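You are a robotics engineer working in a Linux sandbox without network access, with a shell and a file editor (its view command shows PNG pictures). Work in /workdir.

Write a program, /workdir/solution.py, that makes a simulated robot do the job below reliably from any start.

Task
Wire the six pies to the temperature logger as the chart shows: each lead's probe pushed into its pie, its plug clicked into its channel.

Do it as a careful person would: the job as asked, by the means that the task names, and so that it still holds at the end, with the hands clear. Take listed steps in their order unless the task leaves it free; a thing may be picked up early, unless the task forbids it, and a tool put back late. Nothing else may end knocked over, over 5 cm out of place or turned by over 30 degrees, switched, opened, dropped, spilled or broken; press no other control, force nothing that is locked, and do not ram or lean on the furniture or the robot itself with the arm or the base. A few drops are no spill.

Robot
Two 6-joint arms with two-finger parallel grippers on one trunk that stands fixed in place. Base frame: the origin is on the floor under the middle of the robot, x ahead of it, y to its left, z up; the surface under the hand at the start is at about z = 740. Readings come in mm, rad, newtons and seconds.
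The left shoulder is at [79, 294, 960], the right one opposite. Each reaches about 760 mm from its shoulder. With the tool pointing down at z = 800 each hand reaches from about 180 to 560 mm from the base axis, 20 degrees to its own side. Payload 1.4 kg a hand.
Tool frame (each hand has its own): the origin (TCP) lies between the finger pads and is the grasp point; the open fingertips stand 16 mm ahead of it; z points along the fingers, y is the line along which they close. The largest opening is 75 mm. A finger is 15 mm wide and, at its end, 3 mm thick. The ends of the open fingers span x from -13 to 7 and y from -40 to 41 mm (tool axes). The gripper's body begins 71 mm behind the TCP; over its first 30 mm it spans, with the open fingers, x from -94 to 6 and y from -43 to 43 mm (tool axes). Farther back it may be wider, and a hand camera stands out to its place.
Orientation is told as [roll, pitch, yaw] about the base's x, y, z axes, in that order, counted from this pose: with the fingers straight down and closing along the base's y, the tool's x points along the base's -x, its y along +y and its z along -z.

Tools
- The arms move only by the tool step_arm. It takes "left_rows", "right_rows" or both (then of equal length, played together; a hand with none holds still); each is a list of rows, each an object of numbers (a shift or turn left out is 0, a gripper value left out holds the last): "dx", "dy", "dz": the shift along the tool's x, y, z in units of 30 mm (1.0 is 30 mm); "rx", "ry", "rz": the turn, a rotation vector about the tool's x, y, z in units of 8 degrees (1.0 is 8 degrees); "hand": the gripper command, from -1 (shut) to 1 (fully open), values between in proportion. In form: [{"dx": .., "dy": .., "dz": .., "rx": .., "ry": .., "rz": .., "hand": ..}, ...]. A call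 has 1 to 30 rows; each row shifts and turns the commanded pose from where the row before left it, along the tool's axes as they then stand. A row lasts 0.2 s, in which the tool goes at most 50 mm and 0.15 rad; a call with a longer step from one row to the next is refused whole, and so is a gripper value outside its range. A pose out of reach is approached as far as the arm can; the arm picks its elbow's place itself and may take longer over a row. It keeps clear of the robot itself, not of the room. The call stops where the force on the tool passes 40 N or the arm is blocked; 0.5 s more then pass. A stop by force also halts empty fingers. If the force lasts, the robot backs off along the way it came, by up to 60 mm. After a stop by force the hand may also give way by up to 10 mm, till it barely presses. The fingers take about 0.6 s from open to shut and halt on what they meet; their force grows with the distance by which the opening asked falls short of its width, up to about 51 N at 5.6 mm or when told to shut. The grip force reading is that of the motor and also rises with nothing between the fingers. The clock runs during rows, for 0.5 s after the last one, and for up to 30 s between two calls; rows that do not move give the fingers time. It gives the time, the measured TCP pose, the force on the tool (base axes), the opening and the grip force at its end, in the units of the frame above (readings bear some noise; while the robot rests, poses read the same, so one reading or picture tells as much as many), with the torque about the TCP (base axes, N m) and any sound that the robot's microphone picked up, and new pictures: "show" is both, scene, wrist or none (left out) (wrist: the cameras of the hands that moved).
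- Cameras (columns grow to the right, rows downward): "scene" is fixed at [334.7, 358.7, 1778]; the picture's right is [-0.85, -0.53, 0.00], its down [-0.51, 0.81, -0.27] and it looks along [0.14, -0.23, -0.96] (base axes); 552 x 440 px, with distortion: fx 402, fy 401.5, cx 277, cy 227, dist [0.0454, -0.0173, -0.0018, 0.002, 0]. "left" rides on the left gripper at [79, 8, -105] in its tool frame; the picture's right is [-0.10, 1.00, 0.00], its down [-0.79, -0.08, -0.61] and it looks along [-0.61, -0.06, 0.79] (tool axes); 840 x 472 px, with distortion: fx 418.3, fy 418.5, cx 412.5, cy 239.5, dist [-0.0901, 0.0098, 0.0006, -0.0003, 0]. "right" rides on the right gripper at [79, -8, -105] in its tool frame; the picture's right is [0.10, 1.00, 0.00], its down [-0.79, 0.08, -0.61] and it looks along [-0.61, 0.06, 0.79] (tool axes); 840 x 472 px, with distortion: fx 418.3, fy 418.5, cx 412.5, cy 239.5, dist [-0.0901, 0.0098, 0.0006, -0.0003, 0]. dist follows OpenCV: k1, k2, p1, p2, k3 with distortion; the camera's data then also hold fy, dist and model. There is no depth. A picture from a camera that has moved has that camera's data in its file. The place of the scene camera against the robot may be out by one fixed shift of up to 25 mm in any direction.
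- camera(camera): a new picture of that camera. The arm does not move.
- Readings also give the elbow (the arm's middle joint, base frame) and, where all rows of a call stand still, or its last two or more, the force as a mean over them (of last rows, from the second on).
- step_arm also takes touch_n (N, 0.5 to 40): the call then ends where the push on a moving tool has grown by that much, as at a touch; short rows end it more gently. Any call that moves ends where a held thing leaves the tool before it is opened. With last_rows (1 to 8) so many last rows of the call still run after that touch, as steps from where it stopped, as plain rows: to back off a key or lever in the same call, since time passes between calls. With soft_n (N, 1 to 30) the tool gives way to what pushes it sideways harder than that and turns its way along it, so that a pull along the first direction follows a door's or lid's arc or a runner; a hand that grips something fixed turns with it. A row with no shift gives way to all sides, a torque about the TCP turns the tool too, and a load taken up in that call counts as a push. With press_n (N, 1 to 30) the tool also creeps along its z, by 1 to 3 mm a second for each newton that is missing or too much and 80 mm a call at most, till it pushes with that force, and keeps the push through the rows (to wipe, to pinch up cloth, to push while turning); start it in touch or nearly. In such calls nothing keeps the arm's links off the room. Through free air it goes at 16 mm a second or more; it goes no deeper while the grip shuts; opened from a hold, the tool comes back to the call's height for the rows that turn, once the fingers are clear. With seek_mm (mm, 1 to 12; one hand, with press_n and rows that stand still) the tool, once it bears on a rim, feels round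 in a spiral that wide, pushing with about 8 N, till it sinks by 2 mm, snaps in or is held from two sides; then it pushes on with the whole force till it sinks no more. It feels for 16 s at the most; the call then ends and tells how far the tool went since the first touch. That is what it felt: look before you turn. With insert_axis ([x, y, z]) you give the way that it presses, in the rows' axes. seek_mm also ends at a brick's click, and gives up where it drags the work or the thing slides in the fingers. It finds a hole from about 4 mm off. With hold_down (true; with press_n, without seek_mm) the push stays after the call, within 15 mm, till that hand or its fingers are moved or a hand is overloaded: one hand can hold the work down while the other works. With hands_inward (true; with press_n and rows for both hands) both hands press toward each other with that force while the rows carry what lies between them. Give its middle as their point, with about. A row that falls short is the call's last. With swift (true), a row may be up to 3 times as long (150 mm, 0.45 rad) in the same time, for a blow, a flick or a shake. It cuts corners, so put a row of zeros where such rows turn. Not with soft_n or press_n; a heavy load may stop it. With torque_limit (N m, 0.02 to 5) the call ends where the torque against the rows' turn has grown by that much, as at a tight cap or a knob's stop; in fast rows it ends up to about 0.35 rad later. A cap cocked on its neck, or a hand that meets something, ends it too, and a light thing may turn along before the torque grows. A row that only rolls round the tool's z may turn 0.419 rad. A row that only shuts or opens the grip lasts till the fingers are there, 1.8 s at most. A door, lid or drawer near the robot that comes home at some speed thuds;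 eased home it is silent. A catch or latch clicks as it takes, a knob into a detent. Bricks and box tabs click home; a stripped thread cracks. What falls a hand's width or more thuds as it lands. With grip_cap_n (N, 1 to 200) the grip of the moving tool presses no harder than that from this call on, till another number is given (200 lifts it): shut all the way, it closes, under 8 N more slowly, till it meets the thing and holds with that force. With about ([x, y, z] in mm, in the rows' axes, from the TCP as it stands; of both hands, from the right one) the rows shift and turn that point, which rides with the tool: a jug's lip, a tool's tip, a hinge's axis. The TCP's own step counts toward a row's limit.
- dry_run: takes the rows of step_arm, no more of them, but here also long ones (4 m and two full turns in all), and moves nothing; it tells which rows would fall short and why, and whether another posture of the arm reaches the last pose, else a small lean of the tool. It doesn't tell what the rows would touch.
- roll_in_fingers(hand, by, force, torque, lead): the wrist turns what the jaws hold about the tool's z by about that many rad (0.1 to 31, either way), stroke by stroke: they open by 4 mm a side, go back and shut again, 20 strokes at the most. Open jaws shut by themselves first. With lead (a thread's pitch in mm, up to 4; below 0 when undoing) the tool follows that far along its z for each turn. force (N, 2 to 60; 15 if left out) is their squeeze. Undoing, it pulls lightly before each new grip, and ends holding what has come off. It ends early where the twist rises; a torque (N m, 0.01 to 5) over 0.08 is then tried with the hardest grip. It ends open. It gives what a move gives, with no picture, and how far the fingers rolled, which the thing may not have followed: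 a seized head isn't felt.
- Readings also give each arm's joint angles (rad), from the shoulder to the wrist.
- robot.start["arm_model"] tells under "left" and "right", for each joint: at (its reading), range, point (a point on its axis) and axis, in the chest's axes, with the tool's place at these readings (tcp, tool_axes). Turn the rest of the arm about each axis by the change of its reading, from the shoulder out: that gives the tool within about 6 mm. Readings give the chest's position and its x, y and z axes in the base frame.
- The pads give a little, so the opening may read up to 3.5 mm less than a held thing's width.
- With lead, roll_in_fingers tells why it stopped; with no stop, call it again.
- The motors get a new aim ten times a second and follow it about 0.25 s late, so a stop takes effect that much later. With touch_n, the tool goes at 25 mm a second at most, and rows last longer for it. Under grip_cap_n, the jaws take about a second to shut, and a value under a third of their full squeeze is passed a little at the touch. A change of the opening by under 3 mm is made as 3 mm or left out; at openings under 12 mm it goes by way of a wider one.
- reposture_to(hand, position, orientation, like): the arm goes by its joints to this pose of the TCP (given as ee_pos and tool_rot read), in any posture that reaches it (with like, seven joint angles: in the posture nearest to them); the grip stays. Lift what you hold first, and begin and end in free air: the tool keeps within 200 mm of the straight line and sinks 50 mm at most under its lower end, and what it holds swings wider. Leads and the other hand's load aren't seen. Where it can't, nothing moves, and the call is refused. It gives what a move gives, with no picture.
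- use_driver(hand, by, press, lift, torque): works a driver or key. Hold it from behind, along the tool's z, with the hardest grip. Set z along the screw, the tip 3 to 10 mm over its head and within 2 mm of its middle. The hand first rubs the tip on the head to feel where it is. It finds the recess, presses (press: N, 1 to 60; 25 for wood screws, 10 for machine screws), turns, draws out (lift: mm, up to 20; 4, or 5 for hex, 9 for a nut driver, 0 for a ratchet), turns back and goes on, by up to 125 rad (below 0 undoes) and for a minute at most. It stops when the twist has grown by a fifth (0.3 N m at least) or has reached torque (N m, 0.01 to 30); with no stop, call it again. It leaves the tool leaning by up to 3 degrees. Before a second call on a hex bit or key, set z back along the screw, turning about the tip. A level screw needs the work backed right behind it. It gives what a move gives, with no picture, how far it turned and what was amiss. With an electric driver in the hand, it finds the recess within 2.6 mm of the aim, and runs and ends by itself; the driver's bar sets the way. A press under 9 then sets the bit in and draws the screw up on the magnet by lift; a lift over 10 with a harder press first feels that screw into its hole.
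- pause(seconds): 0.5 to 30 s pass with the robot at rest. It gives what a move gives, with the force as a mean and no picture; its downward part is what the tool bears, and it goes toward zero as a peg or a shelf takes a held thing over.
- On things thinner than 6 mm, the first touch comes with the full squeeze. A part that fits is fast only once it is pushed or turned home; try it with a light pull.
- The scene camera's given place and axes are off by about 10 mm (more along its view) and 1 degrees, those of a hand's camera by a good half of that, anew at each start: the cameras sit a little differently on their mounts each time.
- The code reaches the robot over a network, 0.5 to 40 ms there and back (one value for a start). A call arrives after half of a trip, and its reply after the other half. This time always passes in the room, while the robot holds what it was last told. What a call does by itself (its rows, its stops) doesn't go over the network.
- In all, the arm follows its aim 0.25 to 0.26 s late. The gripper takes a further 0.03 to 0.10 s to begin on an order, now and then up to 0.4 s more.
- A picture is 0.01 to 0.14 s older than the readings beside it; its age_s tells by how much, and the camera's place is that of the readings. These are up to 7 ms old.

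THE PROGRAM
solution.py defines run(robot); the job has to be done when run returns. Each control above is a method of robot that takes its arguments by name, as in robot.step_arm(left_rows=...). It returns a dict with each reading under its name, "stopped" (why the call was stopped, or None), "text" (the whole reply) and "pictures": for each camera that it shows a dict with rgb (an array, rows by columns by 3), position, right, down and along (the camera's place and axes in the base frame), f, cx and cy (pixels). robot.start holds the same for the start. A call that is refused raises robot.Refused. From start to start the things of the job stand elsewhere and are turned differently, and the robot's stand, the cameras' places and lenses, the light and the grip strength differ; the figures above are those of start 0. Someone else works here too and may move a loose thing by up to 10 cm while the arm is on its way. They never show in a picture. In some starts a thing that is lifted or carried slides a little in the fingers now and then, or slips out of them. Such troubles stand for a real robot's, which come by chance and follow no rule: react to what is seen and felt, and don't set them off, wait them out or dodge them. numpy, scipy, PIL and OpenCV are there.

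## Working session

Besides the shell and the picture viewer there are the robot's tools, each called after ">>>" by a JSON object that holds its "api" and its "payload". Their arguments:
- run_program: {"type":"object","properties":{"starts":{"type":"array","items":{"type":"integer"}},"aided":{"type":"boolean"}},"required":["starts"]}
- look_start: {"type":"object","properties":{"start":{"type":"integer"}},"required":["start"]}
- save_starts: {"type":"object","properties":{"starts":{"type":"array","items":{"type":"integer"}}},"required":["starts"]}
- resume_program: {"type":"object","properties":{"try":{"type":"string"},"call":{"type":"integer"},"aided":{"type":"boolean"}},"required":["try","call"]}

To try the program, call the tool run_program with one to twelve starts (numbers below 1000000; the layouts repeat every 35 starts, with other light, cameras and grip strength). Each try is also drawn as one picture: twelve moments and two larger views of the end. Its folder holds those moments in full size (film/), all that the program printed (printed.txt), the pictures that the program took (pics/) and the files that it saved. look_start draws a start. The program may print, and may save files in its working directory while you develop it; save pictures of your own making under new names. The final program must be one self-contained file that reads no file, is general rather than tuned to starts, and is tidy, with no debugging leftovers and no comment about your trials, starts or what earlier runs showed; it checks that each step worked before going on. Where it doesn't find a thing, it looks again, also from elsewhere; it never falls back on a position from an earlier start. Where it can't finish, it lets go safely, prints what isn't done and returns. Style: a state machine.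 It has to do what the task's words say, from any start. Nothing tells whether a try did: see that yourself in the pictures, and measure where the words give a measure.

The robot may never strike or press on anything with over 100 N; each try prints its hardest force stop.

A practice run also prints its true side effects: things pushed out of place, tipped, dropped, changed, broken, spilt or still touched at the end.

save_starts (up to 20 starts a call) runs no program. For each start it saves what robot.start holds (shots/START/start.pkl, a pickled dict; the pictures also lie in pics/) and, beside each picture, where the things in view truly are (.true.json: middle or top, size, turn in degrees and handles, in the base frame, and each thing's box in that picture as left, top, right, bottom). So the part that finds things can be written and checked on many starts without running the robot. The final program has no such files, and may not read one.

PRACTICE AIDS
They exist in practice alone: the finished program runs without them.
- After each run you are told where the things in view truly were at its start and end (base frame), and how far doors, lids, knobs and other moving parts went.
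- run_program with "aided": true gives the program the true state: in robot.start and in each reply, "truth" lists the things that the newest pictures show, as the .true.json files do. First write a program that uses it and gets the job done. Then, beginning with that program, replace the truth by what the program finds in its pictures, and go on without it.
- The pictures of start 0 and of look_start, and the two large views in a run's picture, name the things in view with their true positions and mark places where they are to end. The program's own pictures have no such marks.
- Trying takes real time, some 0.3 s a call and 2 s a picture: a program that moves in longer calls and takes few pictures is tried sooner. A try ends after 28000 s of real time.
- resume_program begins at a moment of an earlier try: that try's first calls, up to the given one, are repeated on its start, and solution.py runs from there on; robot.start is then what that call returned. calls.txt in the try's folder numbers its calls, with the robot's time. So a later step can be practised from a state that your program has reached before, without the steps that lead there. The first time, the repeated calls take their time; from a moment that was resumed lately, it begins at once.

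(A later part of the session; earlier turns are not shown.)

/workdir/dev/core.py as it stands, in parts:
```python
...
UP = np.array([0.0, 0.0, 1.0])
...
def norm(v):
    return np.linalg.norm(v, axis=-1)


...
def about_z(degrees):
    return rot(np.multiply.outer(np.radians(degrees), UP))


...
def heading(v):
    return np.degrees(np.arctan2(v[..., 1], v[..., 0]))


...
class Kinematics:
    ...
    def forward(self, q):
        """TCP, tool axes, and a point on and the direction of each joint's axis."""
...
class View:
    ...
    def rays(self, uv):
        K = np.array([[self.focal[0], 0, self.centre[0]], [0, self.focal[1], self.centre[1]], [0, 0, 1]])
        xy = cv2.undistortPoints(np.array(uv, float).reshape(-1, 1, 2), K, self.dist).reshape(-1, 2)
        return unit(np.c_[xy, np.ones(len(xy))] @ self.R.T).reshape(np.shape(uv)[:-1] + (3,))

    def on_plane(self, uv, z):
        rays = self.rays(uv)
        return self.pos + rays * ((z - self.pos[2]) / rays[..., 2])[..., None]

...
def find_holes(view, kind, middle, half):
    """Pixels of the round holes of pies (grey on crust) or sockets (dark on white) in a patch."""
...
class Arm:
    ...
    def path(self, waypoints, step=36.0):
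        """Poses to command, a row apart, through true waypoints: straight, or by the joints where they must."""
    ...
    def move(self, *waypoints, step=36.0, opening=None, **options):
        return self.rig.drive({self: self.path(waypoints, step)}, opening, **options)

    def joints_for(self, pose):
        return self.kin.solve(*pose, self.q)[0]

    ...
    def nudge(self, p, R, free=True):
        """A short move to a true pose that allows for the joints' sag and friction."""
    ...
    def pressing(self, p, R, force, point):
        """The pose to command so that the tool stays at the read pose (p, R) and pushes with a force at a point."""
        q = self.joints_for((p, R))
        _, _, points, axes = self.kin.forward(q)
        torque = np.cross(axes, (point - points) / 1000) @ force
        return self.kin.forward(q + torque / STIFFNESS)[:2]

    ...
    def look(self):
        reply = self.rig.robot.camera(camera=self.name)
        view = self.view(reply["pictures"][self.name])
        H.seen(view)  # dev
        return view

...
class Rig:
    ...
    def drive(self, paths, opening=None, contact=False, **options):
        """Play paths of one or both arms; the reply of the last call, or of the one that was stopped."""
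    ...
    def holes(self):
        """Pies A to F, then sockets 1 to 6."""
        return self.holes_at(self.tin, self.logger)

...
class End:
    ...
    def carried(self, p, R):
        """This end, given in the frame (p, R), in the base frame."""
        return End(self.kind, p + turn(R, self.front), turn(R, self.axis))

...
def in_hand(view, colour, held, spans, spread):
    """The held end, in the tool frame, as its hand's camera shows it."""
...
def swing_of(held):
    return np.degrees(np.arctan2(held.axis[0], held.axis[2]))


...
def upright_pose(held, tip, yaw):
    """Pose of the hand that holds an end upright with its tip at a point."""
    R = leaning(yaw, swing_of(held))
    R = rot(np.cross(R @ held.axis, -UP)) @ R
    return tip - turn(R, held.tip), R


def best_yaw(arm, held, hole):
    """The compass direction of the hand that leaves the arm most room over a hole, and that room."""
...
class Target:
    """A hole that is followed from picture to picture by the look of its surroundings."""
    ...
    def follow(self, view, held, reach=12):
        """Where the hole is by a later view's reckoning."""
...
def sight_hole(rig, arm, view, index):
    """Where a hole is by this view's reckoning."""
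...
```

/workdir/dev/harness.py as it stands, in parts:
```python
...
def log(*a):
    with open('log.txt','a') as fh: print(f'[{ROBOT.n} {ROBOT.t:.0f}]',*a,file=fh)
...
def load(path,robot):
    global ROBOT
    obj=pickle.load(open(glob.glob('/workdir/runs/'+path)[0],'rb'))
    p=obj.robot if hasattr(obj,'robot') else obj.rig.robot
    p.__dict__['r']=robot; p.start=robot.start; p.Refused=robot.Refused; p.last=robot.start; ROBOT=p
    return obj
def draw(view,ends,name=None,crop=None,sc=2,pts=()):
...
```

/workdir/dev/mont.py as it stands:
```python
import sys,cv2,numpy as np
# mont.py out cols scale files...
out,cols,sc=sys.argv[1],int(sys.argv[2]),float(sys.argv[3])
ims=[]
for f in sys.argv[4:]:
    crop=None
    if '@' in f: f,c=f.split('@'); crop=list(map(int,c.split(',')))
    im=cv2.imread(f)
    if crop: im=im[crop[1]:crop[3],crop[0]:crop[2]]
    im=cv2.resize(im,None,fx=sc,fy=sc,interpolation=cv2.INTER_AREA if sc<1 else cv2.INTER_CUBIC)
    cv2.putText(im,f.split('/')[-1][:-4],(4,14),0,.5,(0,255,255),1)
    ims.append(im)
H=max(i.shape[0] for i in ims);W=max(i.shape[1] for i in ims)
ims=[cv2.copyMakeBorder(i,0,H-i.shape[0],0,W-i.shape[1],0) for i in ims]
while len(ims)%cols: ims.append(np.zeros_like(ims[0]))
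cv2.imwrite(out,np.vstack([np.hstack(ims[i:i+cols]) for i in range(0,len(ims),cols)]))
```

```bash
cd /workdir && for k in 0 1 2 3 5 8; do echo "== $k"; grep -h "STATE.*_seek\|in hand\|watch\|left the tool" runs/017_start$k/log.txt | python3 -c "
import sys,re
o='';c=0
for l in sys.stdin:
    n=l.split()[0][1:]
    if 'STATE' in l: o+='\n'+n+' '+l.split()[-1][:-5]+': ';c=0
    elif 'in hand' in l:
        c+=1
        v=re.findall(r'-?\d+\.\d*',l.split('hand')[1])
        if c<3: o+=f' H({v[0]},{v[2]}) q{v[6]} w{v[8]}'
    elif 'watch' in l:
        v=re.findall(r'-?\d+\.\d*',l.split('watch')[1]); o+=f' W({v[0]},{v[2]};{v[3]})'
    else: o+=' LOST'
print('\n'.join(x for x in o.split('\n') if 'H(' in x))"; done; grep -B14 "left the tool" runs/017_start[25]/log.txt | cut -c22-170
```

```text
== 0
63 green_plug:  H(0.4,9.8) q0.78 w10.6 W(-7.5,2.7;56.6) W(-10.1,3.4;28.9) H(-2.,13.2) q0.67 w10.6
110 purple_plug:  H(-1.1,8.) q0.63 w10.6 W(2.9,7.;53.0) W(-2.,11.9;31.2) H(1.2,6.2) q0.42 w10.6
178 red_plug:  H(0.6,10.6) q0.61 w10.6 W(-3.6,-0.9;69.0) W(-3.4,-1.2;59.9) W(-6.1,0.6;26.3) H(-1.5,13.2) q0.72 w10.2
273 white_plug:  H(-2.3,10.7) q0.43 w10.6 W(1.8,6.6;32.2)
317 black_plug:  H(-0.3,11.2) q0.81 w10.6 W(2.3,2.7;47.5) H(-0.6,12.6) q0.87 w10.6
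391 blue_plug:  H(-1.1,10.5) q0.55 w10.6 W(-5.6,1.8;43.6) H(-0.5,10.5) q0.50 w10.6
429 green_plug:  H(0.3,10.9) q0.68 w10.6 W(-4.8,0.5;39.2) H(0.,10.6) q0.44 w10.6
472 purple_plug:  H(-4.4,13.1) q0.50 w10.2 W(-1.3,4.;38.5) H(-4.8,12.8) q0.36 w10.6
== 1
65 green_plug:  H(1.3,9.9) q0.76 w10.4 W(1.8,4.7;51.0) W(0.2,3.8;35.1) H(0.2,12.8) q0.74 w10.4
152 purple_plug:  H(-0.8,10.3) q0.60 w10.4 W(-2.,6.6;40.9) H(-1.4,11.7) q0.54 w10.4
202 red_plug:  H(1.4,10.1) q0.70 w10.4 W(1.1,4.3;27.7) H(1.3,11.2) q0.75 w10.4
260 white_plug:  H(1.6,9.9) q0.41 w10.4 W(2.,6.9;31.0) H(2.,10.6) q0.16 w10.4
371 blue_plug:  H(0.9,10.1) q0.62 w10.4 W(-2.,7.7;25.8) H(-1.7,9.5) q0.54 w10.4
454 green_plug:  H(0.3,8.8) q0.69 w10.4 W(-0.5,6.2;19.9) H(-0.2,5.9) q0.48 w10.4
== 2
68 green_plug:  H(-0.3,10.1) q0.84 w10.6 W(-1.9,3.4;31.0) H(-2.6,13.6) q0.66 w10.6
146 purple_plug:  H(-1.,10.6) q0.66 w10.6 W(0.2,0.3;47.0) W(-0.7,2.2;34.5) H(-0.3,12.2) q0.48 w10.6
231 red_plug:  H(-1.3,11.5) q0.80 w10.6 LOST W(-3.8,12.3;38.2) H(0.9,15.3) q0.08 w0.0
284 white_plug:  H(-3.8,10.3) q0.44 w10.6 W(-3.4,4.9;26.4) H(-0.6,10.8) q0.23 w10.6
359 black_plug:  H(1.2,10.9) q0.78 w10.3 W(-3.5,1.5;33.5) H(-1.2,13.3) q0.83 w10.6
462 green_plug:  H(0.5,11.8) q0.63 w10.1 LOST W(9.,7.8;21.6) H(-3.,8.4) q0.28 w0.0
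== 3
62 green_plug:  H(0.8,12.) q0.84 w10.3 W(-0.4,3.9;47.6) W(-1.1,3.8;33.5) H(-0.2,14.1) q0.63 w10.3
142 purple_plug:  H(0.3,11.) q0.73 w10.5 W(0.6,2.4;39.5) H(0.4,11.9) q0.45 w10.3
220 red_plug:  H(-0.,10.3) q0.74 w10.5 W(-1.9,4.4;35.8) H(-1.,11.9) q0.75 w10.5
284 black_plug:  H(0.2,11.9) q0.84 w10.3 W(0.7,-0.3;68.1) W(0.9,1.3;47.0) W(-2.3,2.7;26.0) H(-3.1,16.9) q0.79 w10.3
350 blue_plug:  H(0.6,10.4) q0.81 w10.5 W(-2.8,2.7;29.5) H(-1.2,12.7) q0.68 w10.5
== 5
63 green_plug:  H(3.6,11.3) q0.82 w9.6 LOST W(9.7,3.4;69.2)
104 purple_plug:  H(0.9,10.8) q0.69 w10.6 W(-1.3,4.6;49.4) W(-2.,5.;36.1) H(-0.5,14.3) q0.37 w10.2
150 red_plug:  H(1.7,7.4) q0.75 w10.6 W(1.5,-1.1;42.3) H(2.8,6.8) q0.85 w10.2
209 white_plug:  H(-0.9,11.6) q0.48 w10.6 W(0.9,2.8;19.5) H(0.6,13.7) q0.12 w10.2
282 blue_plug:  H(3.4,7.6) q0.63 w10.6 W(1.3,0.2;40.0) H(3.4,7.7) q0.63 w10.2
359 green_plug:  H(0.7,7.2) q0.83 w10.6 W(0.7,2.2;36.8) H(0.8,8.2) q0.60 w10.2
476 black_plug:  H(-1.3,12.7) q0.68 w10.6 W(-2.4,1.8;30.9) H(-3.2,14.4) q0.86 w10.6
== 8
63 green_plug:  H(-0.3,10.) q0.69 w10.6 W(-1.8,1.;47.4) W(-2.5,1.1;31.6) H(-2.2,12.9) q0.61 w10.6
105 purple_plug:  H(-2.9,9.8) q0.53 w10.6 W(1.7,5.;43.0) H(-1.,11.6) q0.31 w10.6
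157 red_plug:  H(1.1,10.1) q0.69 w10.4 W(-2.5,1.5;32.4) H(-1.3,12.7) q0.69 w10.6
219 white_plug:  H(0.7,10.5) q0.45 w10.4 W(2.2,6.;13.3) H(0.2,10.2) q0.03 w10.4
288 black_plug:  H(-1.1,10.9) q0.80 w10.6 W(-1.4,7.4;48.0) W(-2.3,7.7;28.7) H(-2.8,12.6) q0.77 w10.6
363 blue_plug:  H(-4.8,10.6) q0.60 w10.6 W(0.5,2.5;18.6) H(-4.3,13.9) q0.47 w10.6
441 green_plug:  H(-0.5,11.2) q0.61 w10.4 W(-3.6,6.6;28.6) H(-1.8,11.9) q0.49 w10.4
xt-[246 265] nudge left asked [ 1.1  0.  -3.4] left [ 0.8  0.9 -3.1] F [ 0.4 -0.5  2.9]
xt-[247 265] refit [ 0.5 -1.5  0. ] -10.3 q0.88 seen1.00
xt-[247 265] at table [-1.4 -0.3  0. ] table 743.7
xt-[248 266] gripped 10.6 [-1.3  0.6  0. ]
xt-[250 268] in hand [-1.3 -0.1 11.5] [100.    0.6  -2.2] q0.80 seen0.79 w10.6
xt-[250 268] STATE red_plug_swing
xt-[250 268] meeting [-30. 130.  35.  20.] room 0.50
xt-[253 277] nudge right asked [ 16.3  24.9 -10.6] left [0.2 0.4 0.2] F [ 0.3 -1.1  0.9]
xt-[255 280] nudge right asked [ -0.9  -7.2 -18.6] left [-0.1 -3.  -7.1] F [1.  0.  1.6]
xt-[255 280] pushed 76 reached 92 aim 31 lever 27 [ 1.1 -0.2  0.5] 11.2 7.2
xt-[256 282] nudge right asked [  9.9 -15.6 -19.3] left [  6.2 -11.6 -15.4] F [-0.4  2.1  2.1]
xt-[256 282] pushed 36 reached 82 aim 31 lever 27 [ 0.1 -0.5 -1.2] 11.4 6.4
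xt-[257 284] nudge right asked [ 22.7 -23.3 -15.5] left [ 9.3 -9.9 -8.4] F [-2.   1.5 -0.3]
xt-[257 284] pushed -4 reached 52 aim 31 lever 25 [ 1.4 -0.1  0. ] 11.4 4.4
xt:[258 286] RESYNC right stopped in row 5 (left hand): the held thing left the tool; the commanded pose is now the measured one [-3.6  2.4 -2. ]

xt-[483 521] refit [-1.  -0.6  0. ] -34.5 q0.66 seen1.00
xt-[483 521] at table [ 0.5 -3.8  2.8] table 743.8
xt-[484 522] nudge left asked [-3.8 -2.2  4.3] left [-2.1 -2.5  3.6] F [ 2.   1.  -0.2]
xt-[485 523] gripped 10.1 [1.5 2.7 3.3]
xt-[487 525] in hand [ 0.5  0.  11.8] [ 96.9  -0.6 -24.6] q0.63 seen0.74 w10.1
xt-[487 525] STATE green_plug_swing
xt-[487 525] meeting [-30. 130.  35.  20.] room 0.50
xt-[490 533] nudge right asked [ 18.2  22.6 -12.2] left [-0.2  0.9 -1.5] F [-0.2 -1.3  0.7]
xt-[492 536] nudge right asked [ -4.7  -4.  -20.6] left [-1.6 -1.  -5.4] F [-0.1 -0.2  1.4]
xt-[492 536] pushed 89 reached 100 aim 6 lever 27 [ 0.5  0.6 -0.2] 11.0 6.3
xt-[493 538] nudge right asked [  5.5 -12.3 -20.5] left [  4.4  -9.9 -16.2] F [-0.5  0.1  2.3]
xt-[493 538] pushed 49 reached 89 aim 6 lever 26 [ 0.7  2.  -1.2] 11.0 6.2
xt-[494 541] nudge right asked [ 19.8 -22.4 -20.3] left [ 4.8 -5.9 -7.9] F [ 0.9  0.3 -0.1]
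xt-[494 541] pushed 9 reached 44 aim 6 lever 25 [ 0.8 -0.6 -0.8] 11.2 4.1
xt:[495 542] RESYNC right stopped in row 6 (left hand): the held thing left the tool; the commanded pose is now the measured one [-3.7  2.7 -4. ]

xt-[82 79] nudge left asked [-3.8  0.8  7.1] left [ 0.5 -0.3  2.2] F [ 0.9 -0.5 -0.1]
xt-[83 80] nudge left asked [ 1.2 -0.4 -2.8] left [ 0.  -0.4  0.8] F [-1.   1.   0.8]
xt-[84 81] nudge left asked [ 0.4 -0.4 -2.2] left [ 0.7  0.2 -1.2] F [-0.4  1.8  2.4]
xt-[85 82] nudge left asked [ 1.1  0.2 -4.2] left [ 0.8 -0.8 -3.8] F [-0.3  0.2  5. ]
xt-[86 82] refit [ 1.6 -0.3  0. ] -5.1 q0.76 seen1.00
xt-[86 82] at table [-2.  -0.8  1.1] table 735.8
xt-[87 84] nudge left asked [ 0.9 -0.9  7.1] left [ 1.6 -0.5  0.8] F [-0.1 -0.1 -1.2]
xt-[88 84] gripped 9.6 [-2.   1.   0.8]
xt-[90 86] in hand [ 3.6 -1.1 11.3] [ 98.9  -3.4 -14.4] q0.82 seen0.77 w9.6
xt-[90 86] STATE green_plug_swing
xt-[90 86] meeting [-30. 130.  35.  20.] room 0.58
xt-[93 95] nudge right asked [ 17.8  25.2 -10.8] left [1.4 0.9 0.6] F [-1.4 -1.9  0.2]
xt-[95 97] nudge right asked [ -1.5  -5.4 -18.4] left [-0.9 -3.4 -8. ] F [-1.3  0.   1.4]
xt-[95 97] pushed 83 reached 100 aim 43 lever 29 [ 0.2 -0.5 -0.4] 10.2 5.9
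xt:[96 99] RESYNC right stopped in row 6 (left hand): the held thing left the tool; the commanded pose is now the measured one [-2.   0.5  2.6]
```

```bash
cd /workdir && for k in 0 1 2 3 5 8; do ls -l --time-style=+%T runs/017_start$k/ck | awk '{print $6,$7}' | sort | sed -n '2p;20p;40p;$p' | tr '\n' ' '; echo; done; nproc; ps aux --sort=-%cpu | head -5; du -sh runs; df -h /workdir | tail -1
```

```text
05:27:32 63_choose.pkl 05:40:53 273_choose.pkl 05:50:29 441_green_plug_pick.pkl 06:00:52 609_choose.pkl 
05:27:40 65_choose.pkl 05:38:53 248_red_plug_push.pkl 05:51:21 458_green_plug_pick.pkl 05:59:39 592_choose.pkl 
05:27:40 68_choose.pkl 05:40:30 271_red_plug_push.pkl 05:52:46 468_green_plug_pick.pkl 06:00:07 632_choose.pkl 
05:27:49 62_choose.pkl 05:40:15 261_red_plug_push.pkl 05:50:36 408_purple_plug_recover.pkl 05:52:07 470_choose.pkl 
05:27:48 63_choose.pkl 05:35:13 209_choose.pkl 05:45:31 376_green_plug_swing.pkl 05:57:00 560_choose.pkl 
05:27:37 63_choose.pkl 05:36:37 210_red_plug_push.pkl 05:51:44 441_choose.pkl 06:00:08 585_choose.pkl 
2
USER       PID %CPU %MEM    VSZ   RSS TTY      STAT START   TIME COMMAND
root      4587  0.5  0.0      0     0 ?        I    05:24   0:12 [kdamond.0]
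root         1  0.2  0.3  65416 13404 ?        S<Ll Jan02   1:17 /process_api --firecracker-init --addr 0.0.0.0:2024 --max-ws-buffer-size 32768 --block-local-connections --log-vsock-port 5002 --control-vsock-port 5001 --listen-vsock-port 2024 --tcp-readiness-only --auth-required
root      4695  0.1  0.0      0     0 ?        I    05:41   0:01 [kworker/1:2-events]
2.2G	runs
/dev/vda        252G  3.8G   78G   5% /
```

```bash
cd /workdir && python3 dev/mont.py /tmp/m.png 3 0.6 $(ls runs/017_start*/dbg/*trouble.png | awk -F/ '{print}' | grep -E "start0/dbg/0(106|175|425|468|500)|start3/dbg/0(346|380)|start5/dbg/014|start8/dbg/010" | head -9); ls runs/017_start*/dbg/*trouble.png | tr '\n' ' ' | sed 's/runs.017_start//g; s/.dbg./:/g; s/_trouble.png//g'
```

```text
0:0107 0:0175 0:0270 0:0314 0:0388 0:0426 0:0469 0:0501 0:0523 0:0554 0:0580 0:0606 1:0149 1:0368 1:0451 1:0533 1:0559 1:0589 2:0143 2:0281 2:0356 2:0432 2:0459 2:0520 2:0554 2:0580 2:0602 2:0629 3:0217 3:0281 3:0347 3:0381 3:0409 3:0425 3:0445 3:0467 5:0101 5:0147 5:0279 5:0356 5:0473 5:0557 8:0102 8:0285 8:0360 8:0438 8:0528 8:0550 8:0582 
```

View /tmp/m.png

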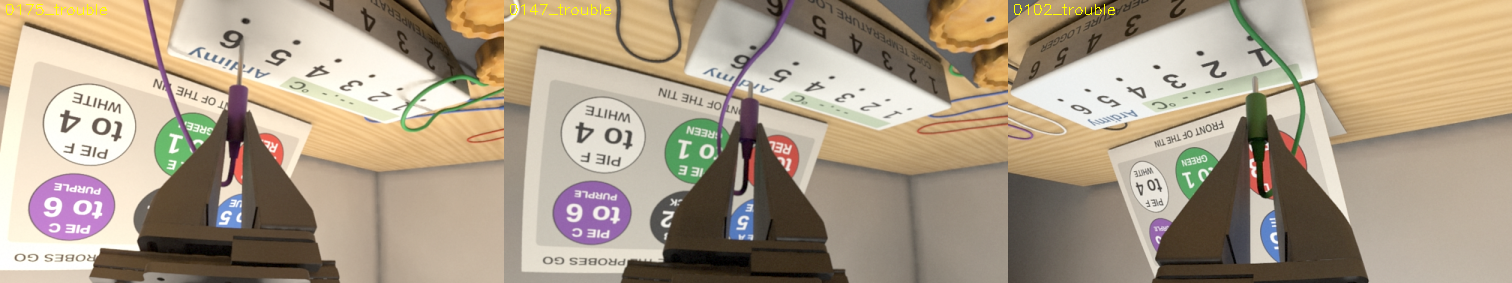

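```bash
cd /workdir && ls -l --time-style=+%T runs/017_start5/ck | awk '{print $6,$7}' | sort | sed -n '12,32p' | tr '\n' ';'; grep STATE runs/017_start5/log.txt | sed -n '12,32p' | tr '\n' ';'; echo; grep "ends purple" runs/017_start0/log.txt | head -3 | cut -c1-250; grep "ends black" runs/017_start1/log.txt | head -6 | cut -c1-250;  grep -A8 "white_plug_seek" runs/017_start3/log.txt | head -12 | cut -c1-200; grep -A22 "blue_plug_pick" runs/017_start2/log.txt | grep -v nudge | head -12 | cut -c1-200;  grep -A22 "black_plug_pick" runs/017_start5/log.txt | grep -v nudge | head -12 | cut -c1-200
```

```text
05:31:30 146_purple_plug_recover.pkl;05:31:42 150_choose.pkl;05:31:42 150_red_plug_seek.pkl;05:31:50 156_red_plug_pick.pkl;05:32:08 167_red_plug_swing.pkl;05:33:25 180_red_plug_enter.pkl;05:34:26 198_red_plug_push.pkl;05:35:00 205_red_plug_release.pkl;05:35:13 209_choose.pkl;05:35:13 209_white_plug_seek.pkl;05:35:20 213_white_plug_pick.pkl;05:35:38 224_white_plug_swing.pkl;05:37:06 238_white_plug_enter.pkl;05:37:42 247_white_plug_push.pkl;05:38:09 252_white_plug_release.pkl;05:38:23 256_black_plug_seek.pkl;05:38:23 256_choose.pkl;05:38:29 260_black_plug_pick.pkl;05:39:53 278_black_plug_recover.pkl;05:40:06 282_blue_plug_seek.pkl;05:40:06 282_choose.pkl;[146 169] STATE purple_plug_recover;[150 173] STATE choose;[150 173] STATE red_plug_seek;[156 178] STATE red_plug_pick;[167 187] STATE red_plug_swing;[180 212] STATE red_plug_enter;[198 228] STATE red_plug_push;[205 236] STATE red_plug_release;[209 242] STATE choose;[209 242] STATE white_plug_seek;[213 245] STATE white_plug_pick;[224 254] STATE white_plug_swing;[238 281] STATE white_plug_enter;[247 288] STATE white_plug_push;[252 294] STATE white_plug_release;[256 300] STATE choose;[256 300] STATE black_plug_seek;[260 303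] STATE black_plug_pick;[278 319] STATE black_plug_recover;[282 324] STATE choose;[282 324] STATE blue_plug_seek;
[112 127] ends purple | plug [ 427.8 -356.9  745.8] -14 q0.53 s0.69 l0.25 f1.00 False
[114 129] ends purple | plug [ 438.6 -313.2  745.8] -16 q0.56 s0.64 l0.09 f0.99 True | plug [ 425.6 -349.4  745.8] -10 q0.49 s0.60 l0.13 f1.00 True
[474 576] ends purple | plug [ 439.4 -212.9  745.8] 40 q0.50 s0.63 l0.19 f0.97 True
[349 381] ends black | plug [ 349.2 -127.1  745.8] -151 q0.42 s0.65 l0.06 f0.53 False
[351 384] ends black
[353 386] ends black
[355 388] ends black | probe [ 348.9 -119.4  745.8] 176 q0.65 s0.86 l0.17 f0.87 False
[357 391] ends black
[359 394] ends black
[272 296] STATE white_plug_seek
[274 296] ends white | plug [ 277.5 -321.5  745.8] 8 q0.73 s1.02 l0.23 f1.00 False | probe [ 276.7 -283.9  745.8] 7 q0.62 s0.88 l0.09 f1.00 True
[276 298] ends white | plug [ 278.3 -322.1  745.8] 9 q0.67 s0.86 l0.10 f1.00 True | probe [ 277.5 -284.2  745.8] 8 q0.53 s0.81 l0.12 f1.00 True
[276 298] STATE white_plug_pick
[276 298] grasp plan 0.0 0.0 gap 94 room 0.69
[278 300] refit [-1.6  0.   0. ] 8.5 q0.75 seen1.00
[280 301] refit [-0.2 -1.2  0. ] 8.2 q0.24 seen1.00
[280 301] TROUBLE the white plug has moved
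[280 301] STATE white_plug_recover
--
[412 476] STATE white_plug_seek
[414 477] ends white | plug [ 277.2 -320.9  745.8] 10 q0.81 s1.10 l0.39 f1.00 True | probe [ 276.6 -283.3  745.8] 7 q0.57 s0.88 l0.16 f1.00 True
[439 480] STATE blue_plug_pick
[439 480] grasp plan 0.0 0.0 gap 110 room 0.75
[441 482] refit [-1.   0.5  0. ] 33.3 q0.67 seen1.00
[443 483] refit [-0.2 -0.5  0. ] 33.4 q0.67 seen1.00
[446 486] refit [ 2.7 -3.8  0. ] 32.6 q0.40 seen1.00
[446 486] at table [ 3.3 -3.9  0.1] table 743.7
[451 491] refit [ 0.1 -5.2  0. ] 33.8 q0.42 seen0.99
[451 491] at table [ 3.5 -4.3  0. ] table 744.0
[456 496] refit [-1.6 -5.7  0. ] 34.7 q0.59 seen0.93
[456 496] at table [ 4.  -4.6  0.1] table 744.0
[458 498] gripped 1.5 [0.9 6.  0.1]
[458 498] TROUBLE the fingers did not close on the blue plug alone
[260 303] STATE black_plug_pick
[260 303] grasp plan 0.0 0.0 gap 19 room 0.55
[262 305] refit [ 0.9 -0.   0. ] 8.5 q0.69 seen1.00
[264 306] refit [ 0.7 -0.3  0. ] 8.7 q0.64 seen1.00
[267 308] refit [ 2.7 -0.2  0. ] 8.0 q0.63 seen1.00
[267 308] at table [ 2.5 -1.2  0. ] table 748.6
[272 313] refit [-3.2 -0.1  0. ] 8.4 q0.51 seen1.00
[272 313] at table [ 4.  -0.3  0. ] table 748.5
[277 318] refit [ 0.6 -0.4  0. ] 5.8 q0.60 seen1.00
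[277 318] at table [ 0.9 -0.8  0. ] table 748.4
[278 319] gripped 1.6 [0.7 0.9 0. ]
[278 319] TROUBLE the fingers did not close on the black plug alone
```

```bash
cd /workdir; python3 dev/mont.py /tmp/m.png 2 0.9 runs/017_start0/dbg/0114_ends.png runs/017_start1/dbg/0349_ends.png runs/017_start1/dbg/0351_ends.png runs/017_start3/dbg/0281_trouble.png;  python3 dev/mont.py /tmp/m2.png 5 0.75 runs/017_start2/dbg/04{41,43,46,51,56}_refit.png runs/017_start5/dbg/02{62,64,67,72,77}_refit.png
```

```text
(no output)
```

View /tmp/m.png

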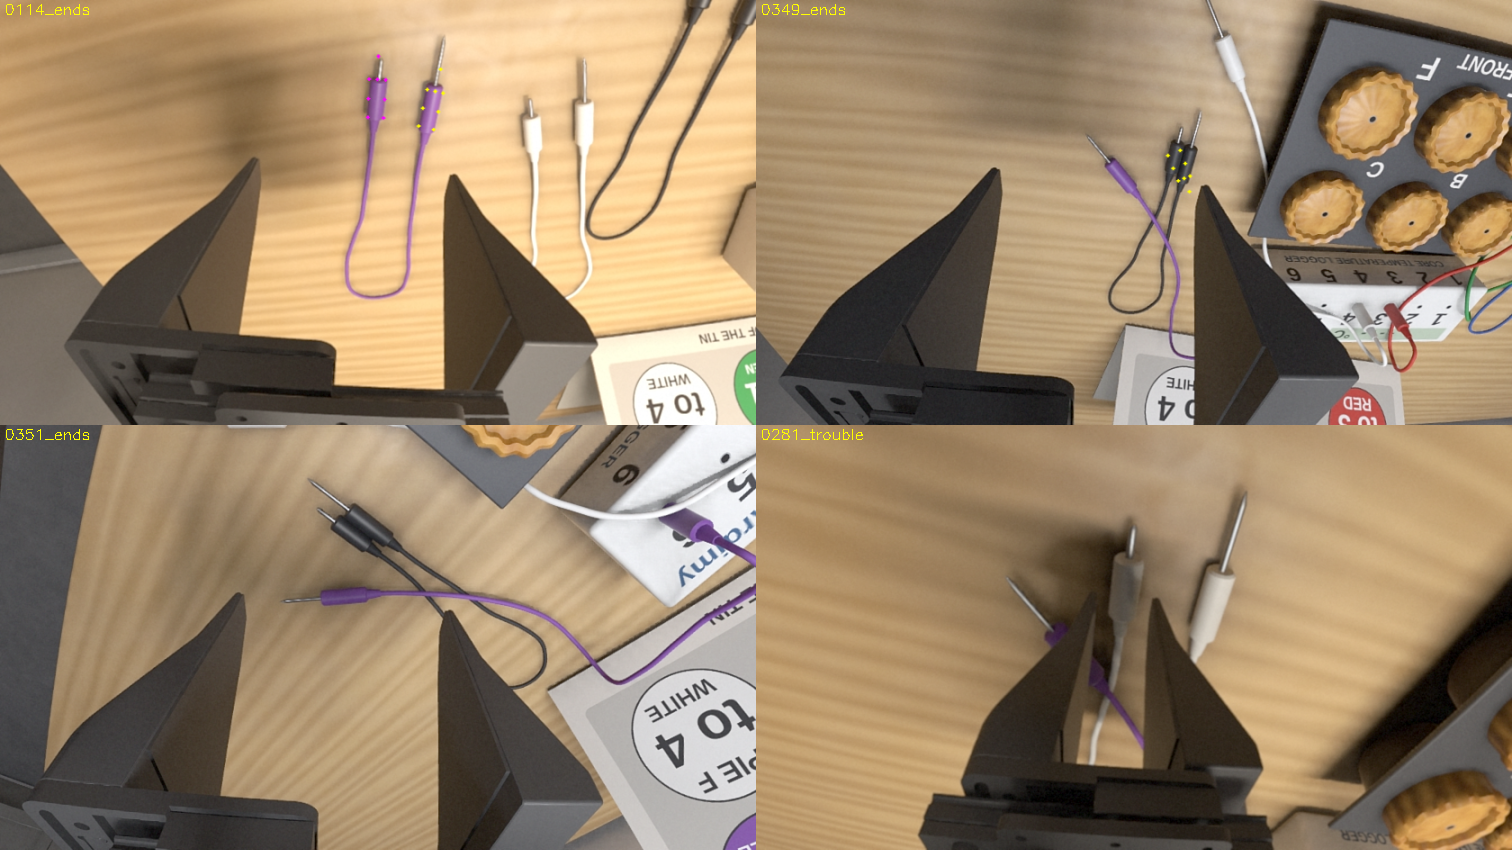

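View /tmp/m2.png

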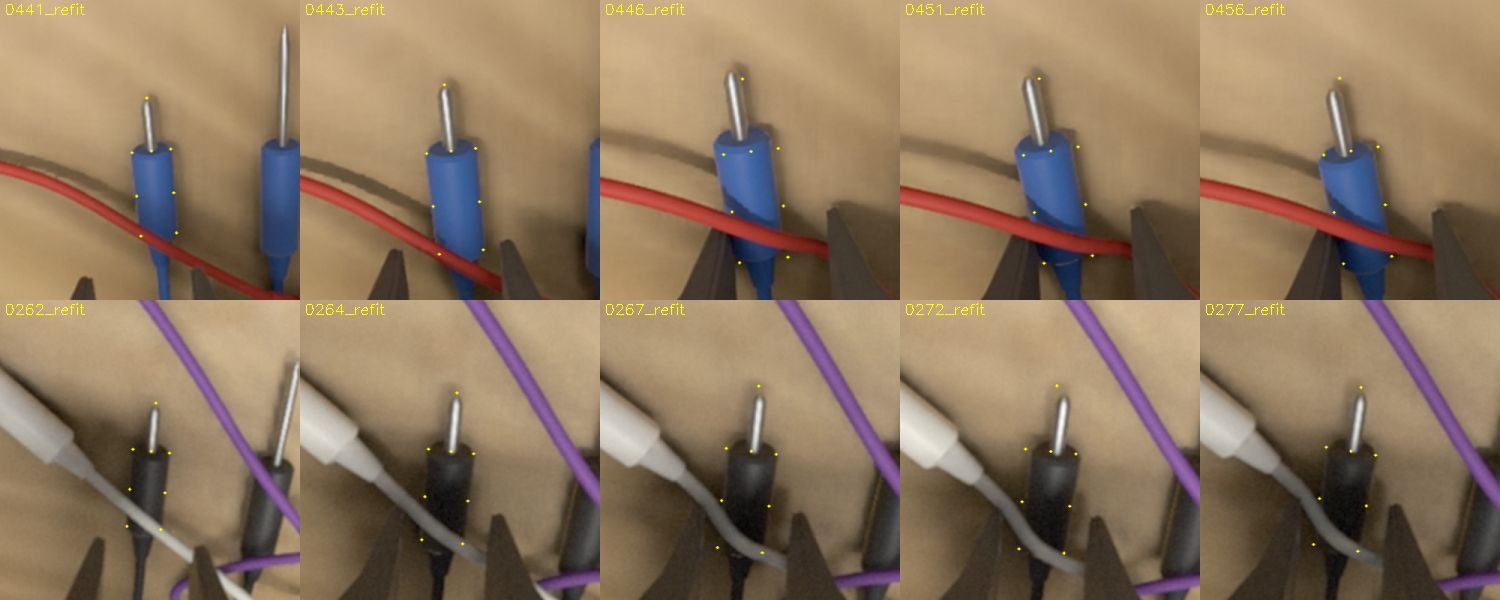

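```bash
cd /workdir && cat > /tmp/tr.py <<'E'
import sys; sys.path.insert(0,'/workdir/dev')
from core import *
import pickle,glob
def views(p):
    with open(p,'rb') as fh:
        while True:
            try: yield pickle.load(fh)
            except EOFError: return
for d in sorted(glob.glob('/workdir/runs/01[37]_start*')):
    last={}; out=[]
    for v in views(d+'/views.pkl'):
        for t in v.truth or []:
            n=t['name']; c=np.array(t['centre'])
            if n in last and norm(c-last[n])>4 and (v.n<70 or not any(k in n for k in('lead','plug','probe'))): out.append(f'{v.n} {n} moved {c-last[n]}')
            last[n]=c
    print(d[-10:],[n for n in last if not any(k in n for k in('lead','plug','probe'))],out[:5])
E
python3 /tmp/tr.py; ls runs/017_start5/film; python3 dev/mont.py /tmp/m.png 3 0.9 $(for k in 0 1 2 3 5 8; do ls runs/017_start$k/film/11_*; done)
```

```text
013_start2 ['pie tin'] []
013_start3 [] []
013_start4 ['pie tin', 'temperature logger'] []
013_start5 [] []
013_start6 [] []
013_start7 [] []
013_start8 [] []
013_start9 ['pie tin', 'temperature logger'] []
017_start0 [] []
017_start1 ['pie tin', 'temperature logger'] []
017_start2 ['pie tin', 'temperature logger'] []
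017_start3 [] []
017_start5 [] []
017_start8 [] []
00_0s.png
01_25s.png
02_60s.png
03_82s.png
04_105s.png
05_153s.png
06_194s.png
07_271s.png
08_337s.png
09_416s.png
10_575s.png
11_630s.png
```

View /tmp/m.png

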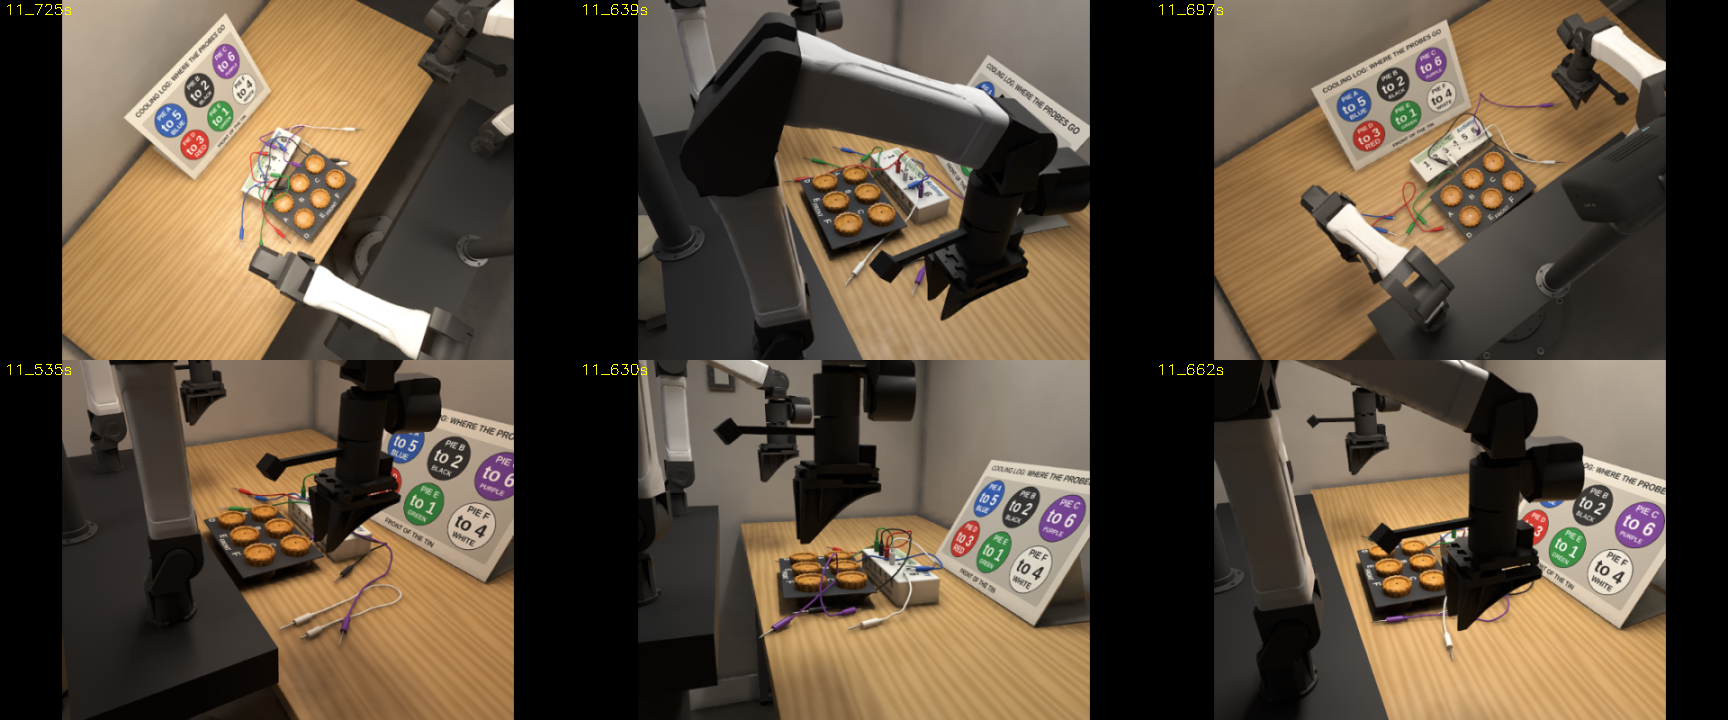

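```bash
cd /workdir && cat > solution.py <<'E'
import sys; sys.path.insert(0,'/workdir/dev')
from core import *
import harness as H, time, os
def run(robot):
    job=H.load('017_start1/ck/103_green_plug_enter.pkl',robot)
    rig,arm,held,colour,index=job.rig,job.arm,job.held,'green',6
    hole = rig.holes[index]
    yaw = best_yaw(arm, held, hole)[0]
    off=np.zeros(3)
    over = lambda height: upright_pose(held, hole + off+ height * UP, yaw)
    arm.move(over(70), over(25))
    view = arm.look()
    held = in_hand(view, colour, held, (5, 2, 1, 0, 1), (3, 1.5, 2, .7, 2))
    hole = sight_hole(rig, arm, view, index)
    for o in [(0,0),(1.5,0),(-1.5,0),(0,1.5),(0,-2),(3,0),(-3,0),(0,3),(-2,-2)]:
        off=np.r_[o,0]
        arm.nudge(*over(14),free=False); arm.nudge(*over(4))
        view=arm.look()
        px=find_holes(view,'socket',hole,(20,20)); f=view.on_plane(px,hole[2]); ray=view.rays(px[norm(f-hole).argmin()])
        hole=view.pos+ray*(ray@(rig.holes[index]-view.pos))
        target=Target(view,hole,held)
        arm.nudge(*over(-3),free=False)
        def state():
            view=arm.look(); h=target.follow(view,held); e=held.carried(*arm.pose)
            H.draw(view,[e],'s',60,3,[h]); return e.tip-h
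        out=[o,state(),arm.force]
        p,R=arm.read_pose
        for r0,r1 in ((.5,2),(2,3.5),(3.5,5)):
            poses=[]
            for k in range(1,9):
                F=about_z(45*k)[:,0]*(r0+(r1-r0)*k/8)-5*UP
                poses.append(arm.kin.forward(arm.joints_for(arm.pressing(p,R,F,p+R@held.tip))+arm.sag)[:2])
            poses.append(arm.kin.forward(arm.joints_for(arm.pressing(p,R,-5*UP,p+R@held.tip))+arm.sag)[:2])
            rig.drive({arm:poses},contact=True)
            s=state(); out+=['|',arm.read_pose[0]-p,s,round(arm.force[2],1)]
            if s[2]<-3: break
        print(*out)
E
```

```text
(no output)
```

>>> {"api": "resume_program", "payload": {"try": "017_start1", "call": 103, "aided": true}}

```text
start 1: the program ran to its end; ended at 198 s after 79 calls; force stops 0; side effects: lg green lead plug is still touched; lg green lead is still touched; picture: runs/018_start1/film.png
truly, at the start (base frame, mm): red lead middle [410.0, 470.0, 743.0]; red probe middle [275.0, 465.0, 746.0], turned -80.0 degrees; red plug middle [288.0, 429.0, 746.0], turned -80.0 degrees; blue lead middle [503.0, 339.0, 744.0]; blue probe middle [375.0, 387.0, 746.0], turned -102.0 degrees; blue plug middle [378.0, 345.0, 746.0], turned -106.0 degrees; green lead middle [436.0, 317.0, 743.0]; green probe middle [303.0, 304.0, 746.0], turned -76.0 degrees; green plug middle [317.0, 269.0, 746.0], turned -76.0 degrees; black lead middle [473.0, -164.0, 743.0]; black probe middle [342.0, -135.0, 746.0], turned -94.0 degrees; black plug middle [345.0, -173.0, 746.0], turned -94.0 degrees; white lead middle [365.0, -208.0, 743.0]; white probe middle [238.0, -164.0, 746.0], turned -101.0 degrees; white plug middle [237.0, -203.0, 746.0], turned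 -101.0 degrees; purple lead middle [431.0, -257.0, 744.0]
truly, at the end (base frame, mm): red lead middle [410.0, 470.0, 743.0]; red probe middle [275.0, 465.0, 746.0], turned -80.0 degrees; red plug middle [288.0, 429.0, 746.0], turned -80.0 degrees; blue lead middle [503.0, 337.0, 743.0]; blue probe middle [375.0, 387.0, 746.0], turned -102.0 degrees; blue plug middle [378.0, 343.0, 746.0], turned -109.0 degrees; green lead middle [446.0, 188.0, 796.0]; green probe middle [309.0, 322.0, 746.0], turned 47.0 degrees; green plug middle [472.0, 160.0, 818.0], turned -125.0 degrees; black lead middle [473.0, -164.0, 743.0]; black probe middle [342.0, -135.0, 746.0], turned -94.0 degrees; black plug middle [345.0, -173.0, 746.0], turned -94.0 degrees; white lead middle [365.0, -208.0, 743.0]; white probe middle [238.0, -164.0, 746.0], turned -101.0 degrees; white plug middle [237.0, -203.0, 746.0], turned -101.0 degrees; purple lead middle [431.0, -257.0, 744.0]
(0, 0) [ 0.2 -0.2 -1. ] [-3.  -0.3  2.3] | [-2.5 -0.2 -4.3] [-1.8  0.5 -4.4] 4.3
(1.5, 0) [ 3.3 -0.2 -0.3] [0.6 0.5 0.4] | [-0.7 -1.1 -1.2] [ 3.4 -0.9 -0.3] 7.2 | [-0.3 -2.1 -1.4] [ 4.3 -1.8 -0.3] 3.7 | [ 3.7 -1.  -1.1] [ 9.6  2.  -0.5] 4.2
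(-1.5, 0) [-1.   0.5 -2.6] [0.1 0.4 1.4] | [-0.5  0.8 -3. ] [-0.9  0.6 -4.2] 4.4
(0, 1.5) [ 0.8  1.2 -0.6] [-1.4 -0.6  3.9] | [-2.4 -0.5 -4.3] [-1.4  0.4 -3.8] 3.2
(0, -2) [ 0.3 -1.4 -0.6] [-0.5  1.   2.9] | [-1.7  1.9 -4.3] [-1.3  0.1 -3.6] 5.5
(3, 0) [ 4.   0.9 -0.9] [ 2.7 -1.6  4.9] | [-0.9  0.7 -1.1] [ 3.9  0.5 -0.3] 5.4 | [ 0.3  1.1 -0.9] [ 5.8  2.7 -0.3] 2.3 | [ 1.3 -0.5 -1. ] [ 7.4  1.4 -0.3] 2.6
(-3, 0) [-1.7 -1.7 -0.8] [-0.3 -0.6  0.7] | [-0.6  0.1 -2.3] [-1.   0.3 -2. ] 1.6 | [-0.2  0.  -3.2] [-0.9  0.1 -3.4] 1.0
(0, 3) [ 0.9  3.5 -0.7] [-4.6  1.4  3.5] | [-0.3  0.8 -1.2] [ 1.   3.7 -0.7] 6.9 | [ 0.   1.9 -1. ] [ 1.7  5.3 -0.4] 4.2 | [ 2.9  1.1 -0.6] [ 5.6  7.4 -0.9] 3.4
(-2, -2) [-0.7 -1.3 -1.2] [-1.2 -0.7  0.3] | [-0.6  0.6 -3.6] [-0.3  0.  -3.6] 2.0
```

```bash
cd /workdir && cat > /tmp/en.py <<'E'
import sys; sys.path.insert(0,'/workdir/dev')
from core import *
import pickle,glob
for f in sorted(glob.glob('/workdir/runs/017_start*/ck/*_push.pkl')):
    job=pickle.load(open(f,'rb')); arm=job.arm; n=int(f.split('/')[-1].split('_')[0])
    L=[l for l in open(f.split('/ck')[0]+'/log.txt') if l.startswith(f'[{n} ') and 'touch' in l][0]
    e=np.array(L.split('[')[2].split(']')[0].split(),float)
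    p,R=arm.pose; yaw=heading(R[:,2]); print(f[14:],e@about_z(yaw),f'swing {swing_of(job.held):.0f}',job.held.grip,arm.width)
E
python3 /tmp/en.py; python3 dev/mont.py /tmp/m.png 6 0.62 $(for k in 0 1 2 3 5 8; do for f in runs/017_start$k/ck/*_plug_enter.pkl; do n=$(basename $f | cut -d_ -f1); ls runs/017_start$k/dbg/$(printf %04d $((n+2)))_hand.png 2>/dev/null; done; done | head -24)
```

```text
017_start1/ck/191_purple_plug_push.pkl [ 0.3  0.  -3.6] swing 39 [-1.6  0.2 12.3] 10.4
017_start1/ck/248_red_plug_push.pkl [-0.3 -0.3 -4.2] swing 26 [ 0.2 -0.2 12.9] 10.4
017_start1/ck/338_white_plug_push.pkl [-0.3  0.6 -3.7] swing 32 [ 2.9  0.7 11. ] 10.4
017_start2/ck/220_purple_plug_push.pkl [-0.1 -0.  -3.5] swing 34 [-0.   0.1 11.3] 10.6
017_start2/ck/271_red_plug_push.pkl [-0.4  1.1 -6.1] swing 35 [ 0.9 -0.5 15.2] 0.0
017_start2/ck/508_green_plug_push.pkl [ 0.1  0.9 -4.8] swing 24 [-3.5 -0.5  7.6] 0.0
017_start3/ck/133_green_plug_push.pkl [-1.1  0.3 -3.7] swing 33 [-0.  -0.1 13. ] 10.3
017_start3/ck/261_red_plug_push.pkl [ 0.   0.3 -3.9] swing 34 [-1.2 -0.1 12.6] 10.5
017_start5/ck/198_red_plug_push.pkl [ 0.1 -0.5 -4. ] swing 41 [ 2.9 -1.   6.9] 10.2
017_start5/ck/247_white_plug_push.pkl [-0.4 -0.3 -3.8] swing 21 [ 0.5  0.2 13.7] 10.2
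017_start5/ck/428_green_plug_push.pkl [-0.5 -0.8 -3.5] swing 35 [ 1.2 -1.   7.4] 10.2
017_start5/ck/527_black_plug_push.pkl [ 0.1 -0.4 -4.8] swing 30 [-3.2  0.2 14.5] 10.6
017_start8/ck/146_purple_plug_push.pkl [ 1.1 -0.1 -4. ] swing 42 [-0.8  0.1 11.7] 10.6
017_start8/ck/210_red_plug_push.pkl [-0.8 -0.1 -3.9] swing 31 [-1.1 -0.1 12. ] 10.6
017_start8/ck/492_green_plug_push.pkl [-0.9  7.  -5. ] swing 29 [-3.9 -0.  17.2] 10.4
```

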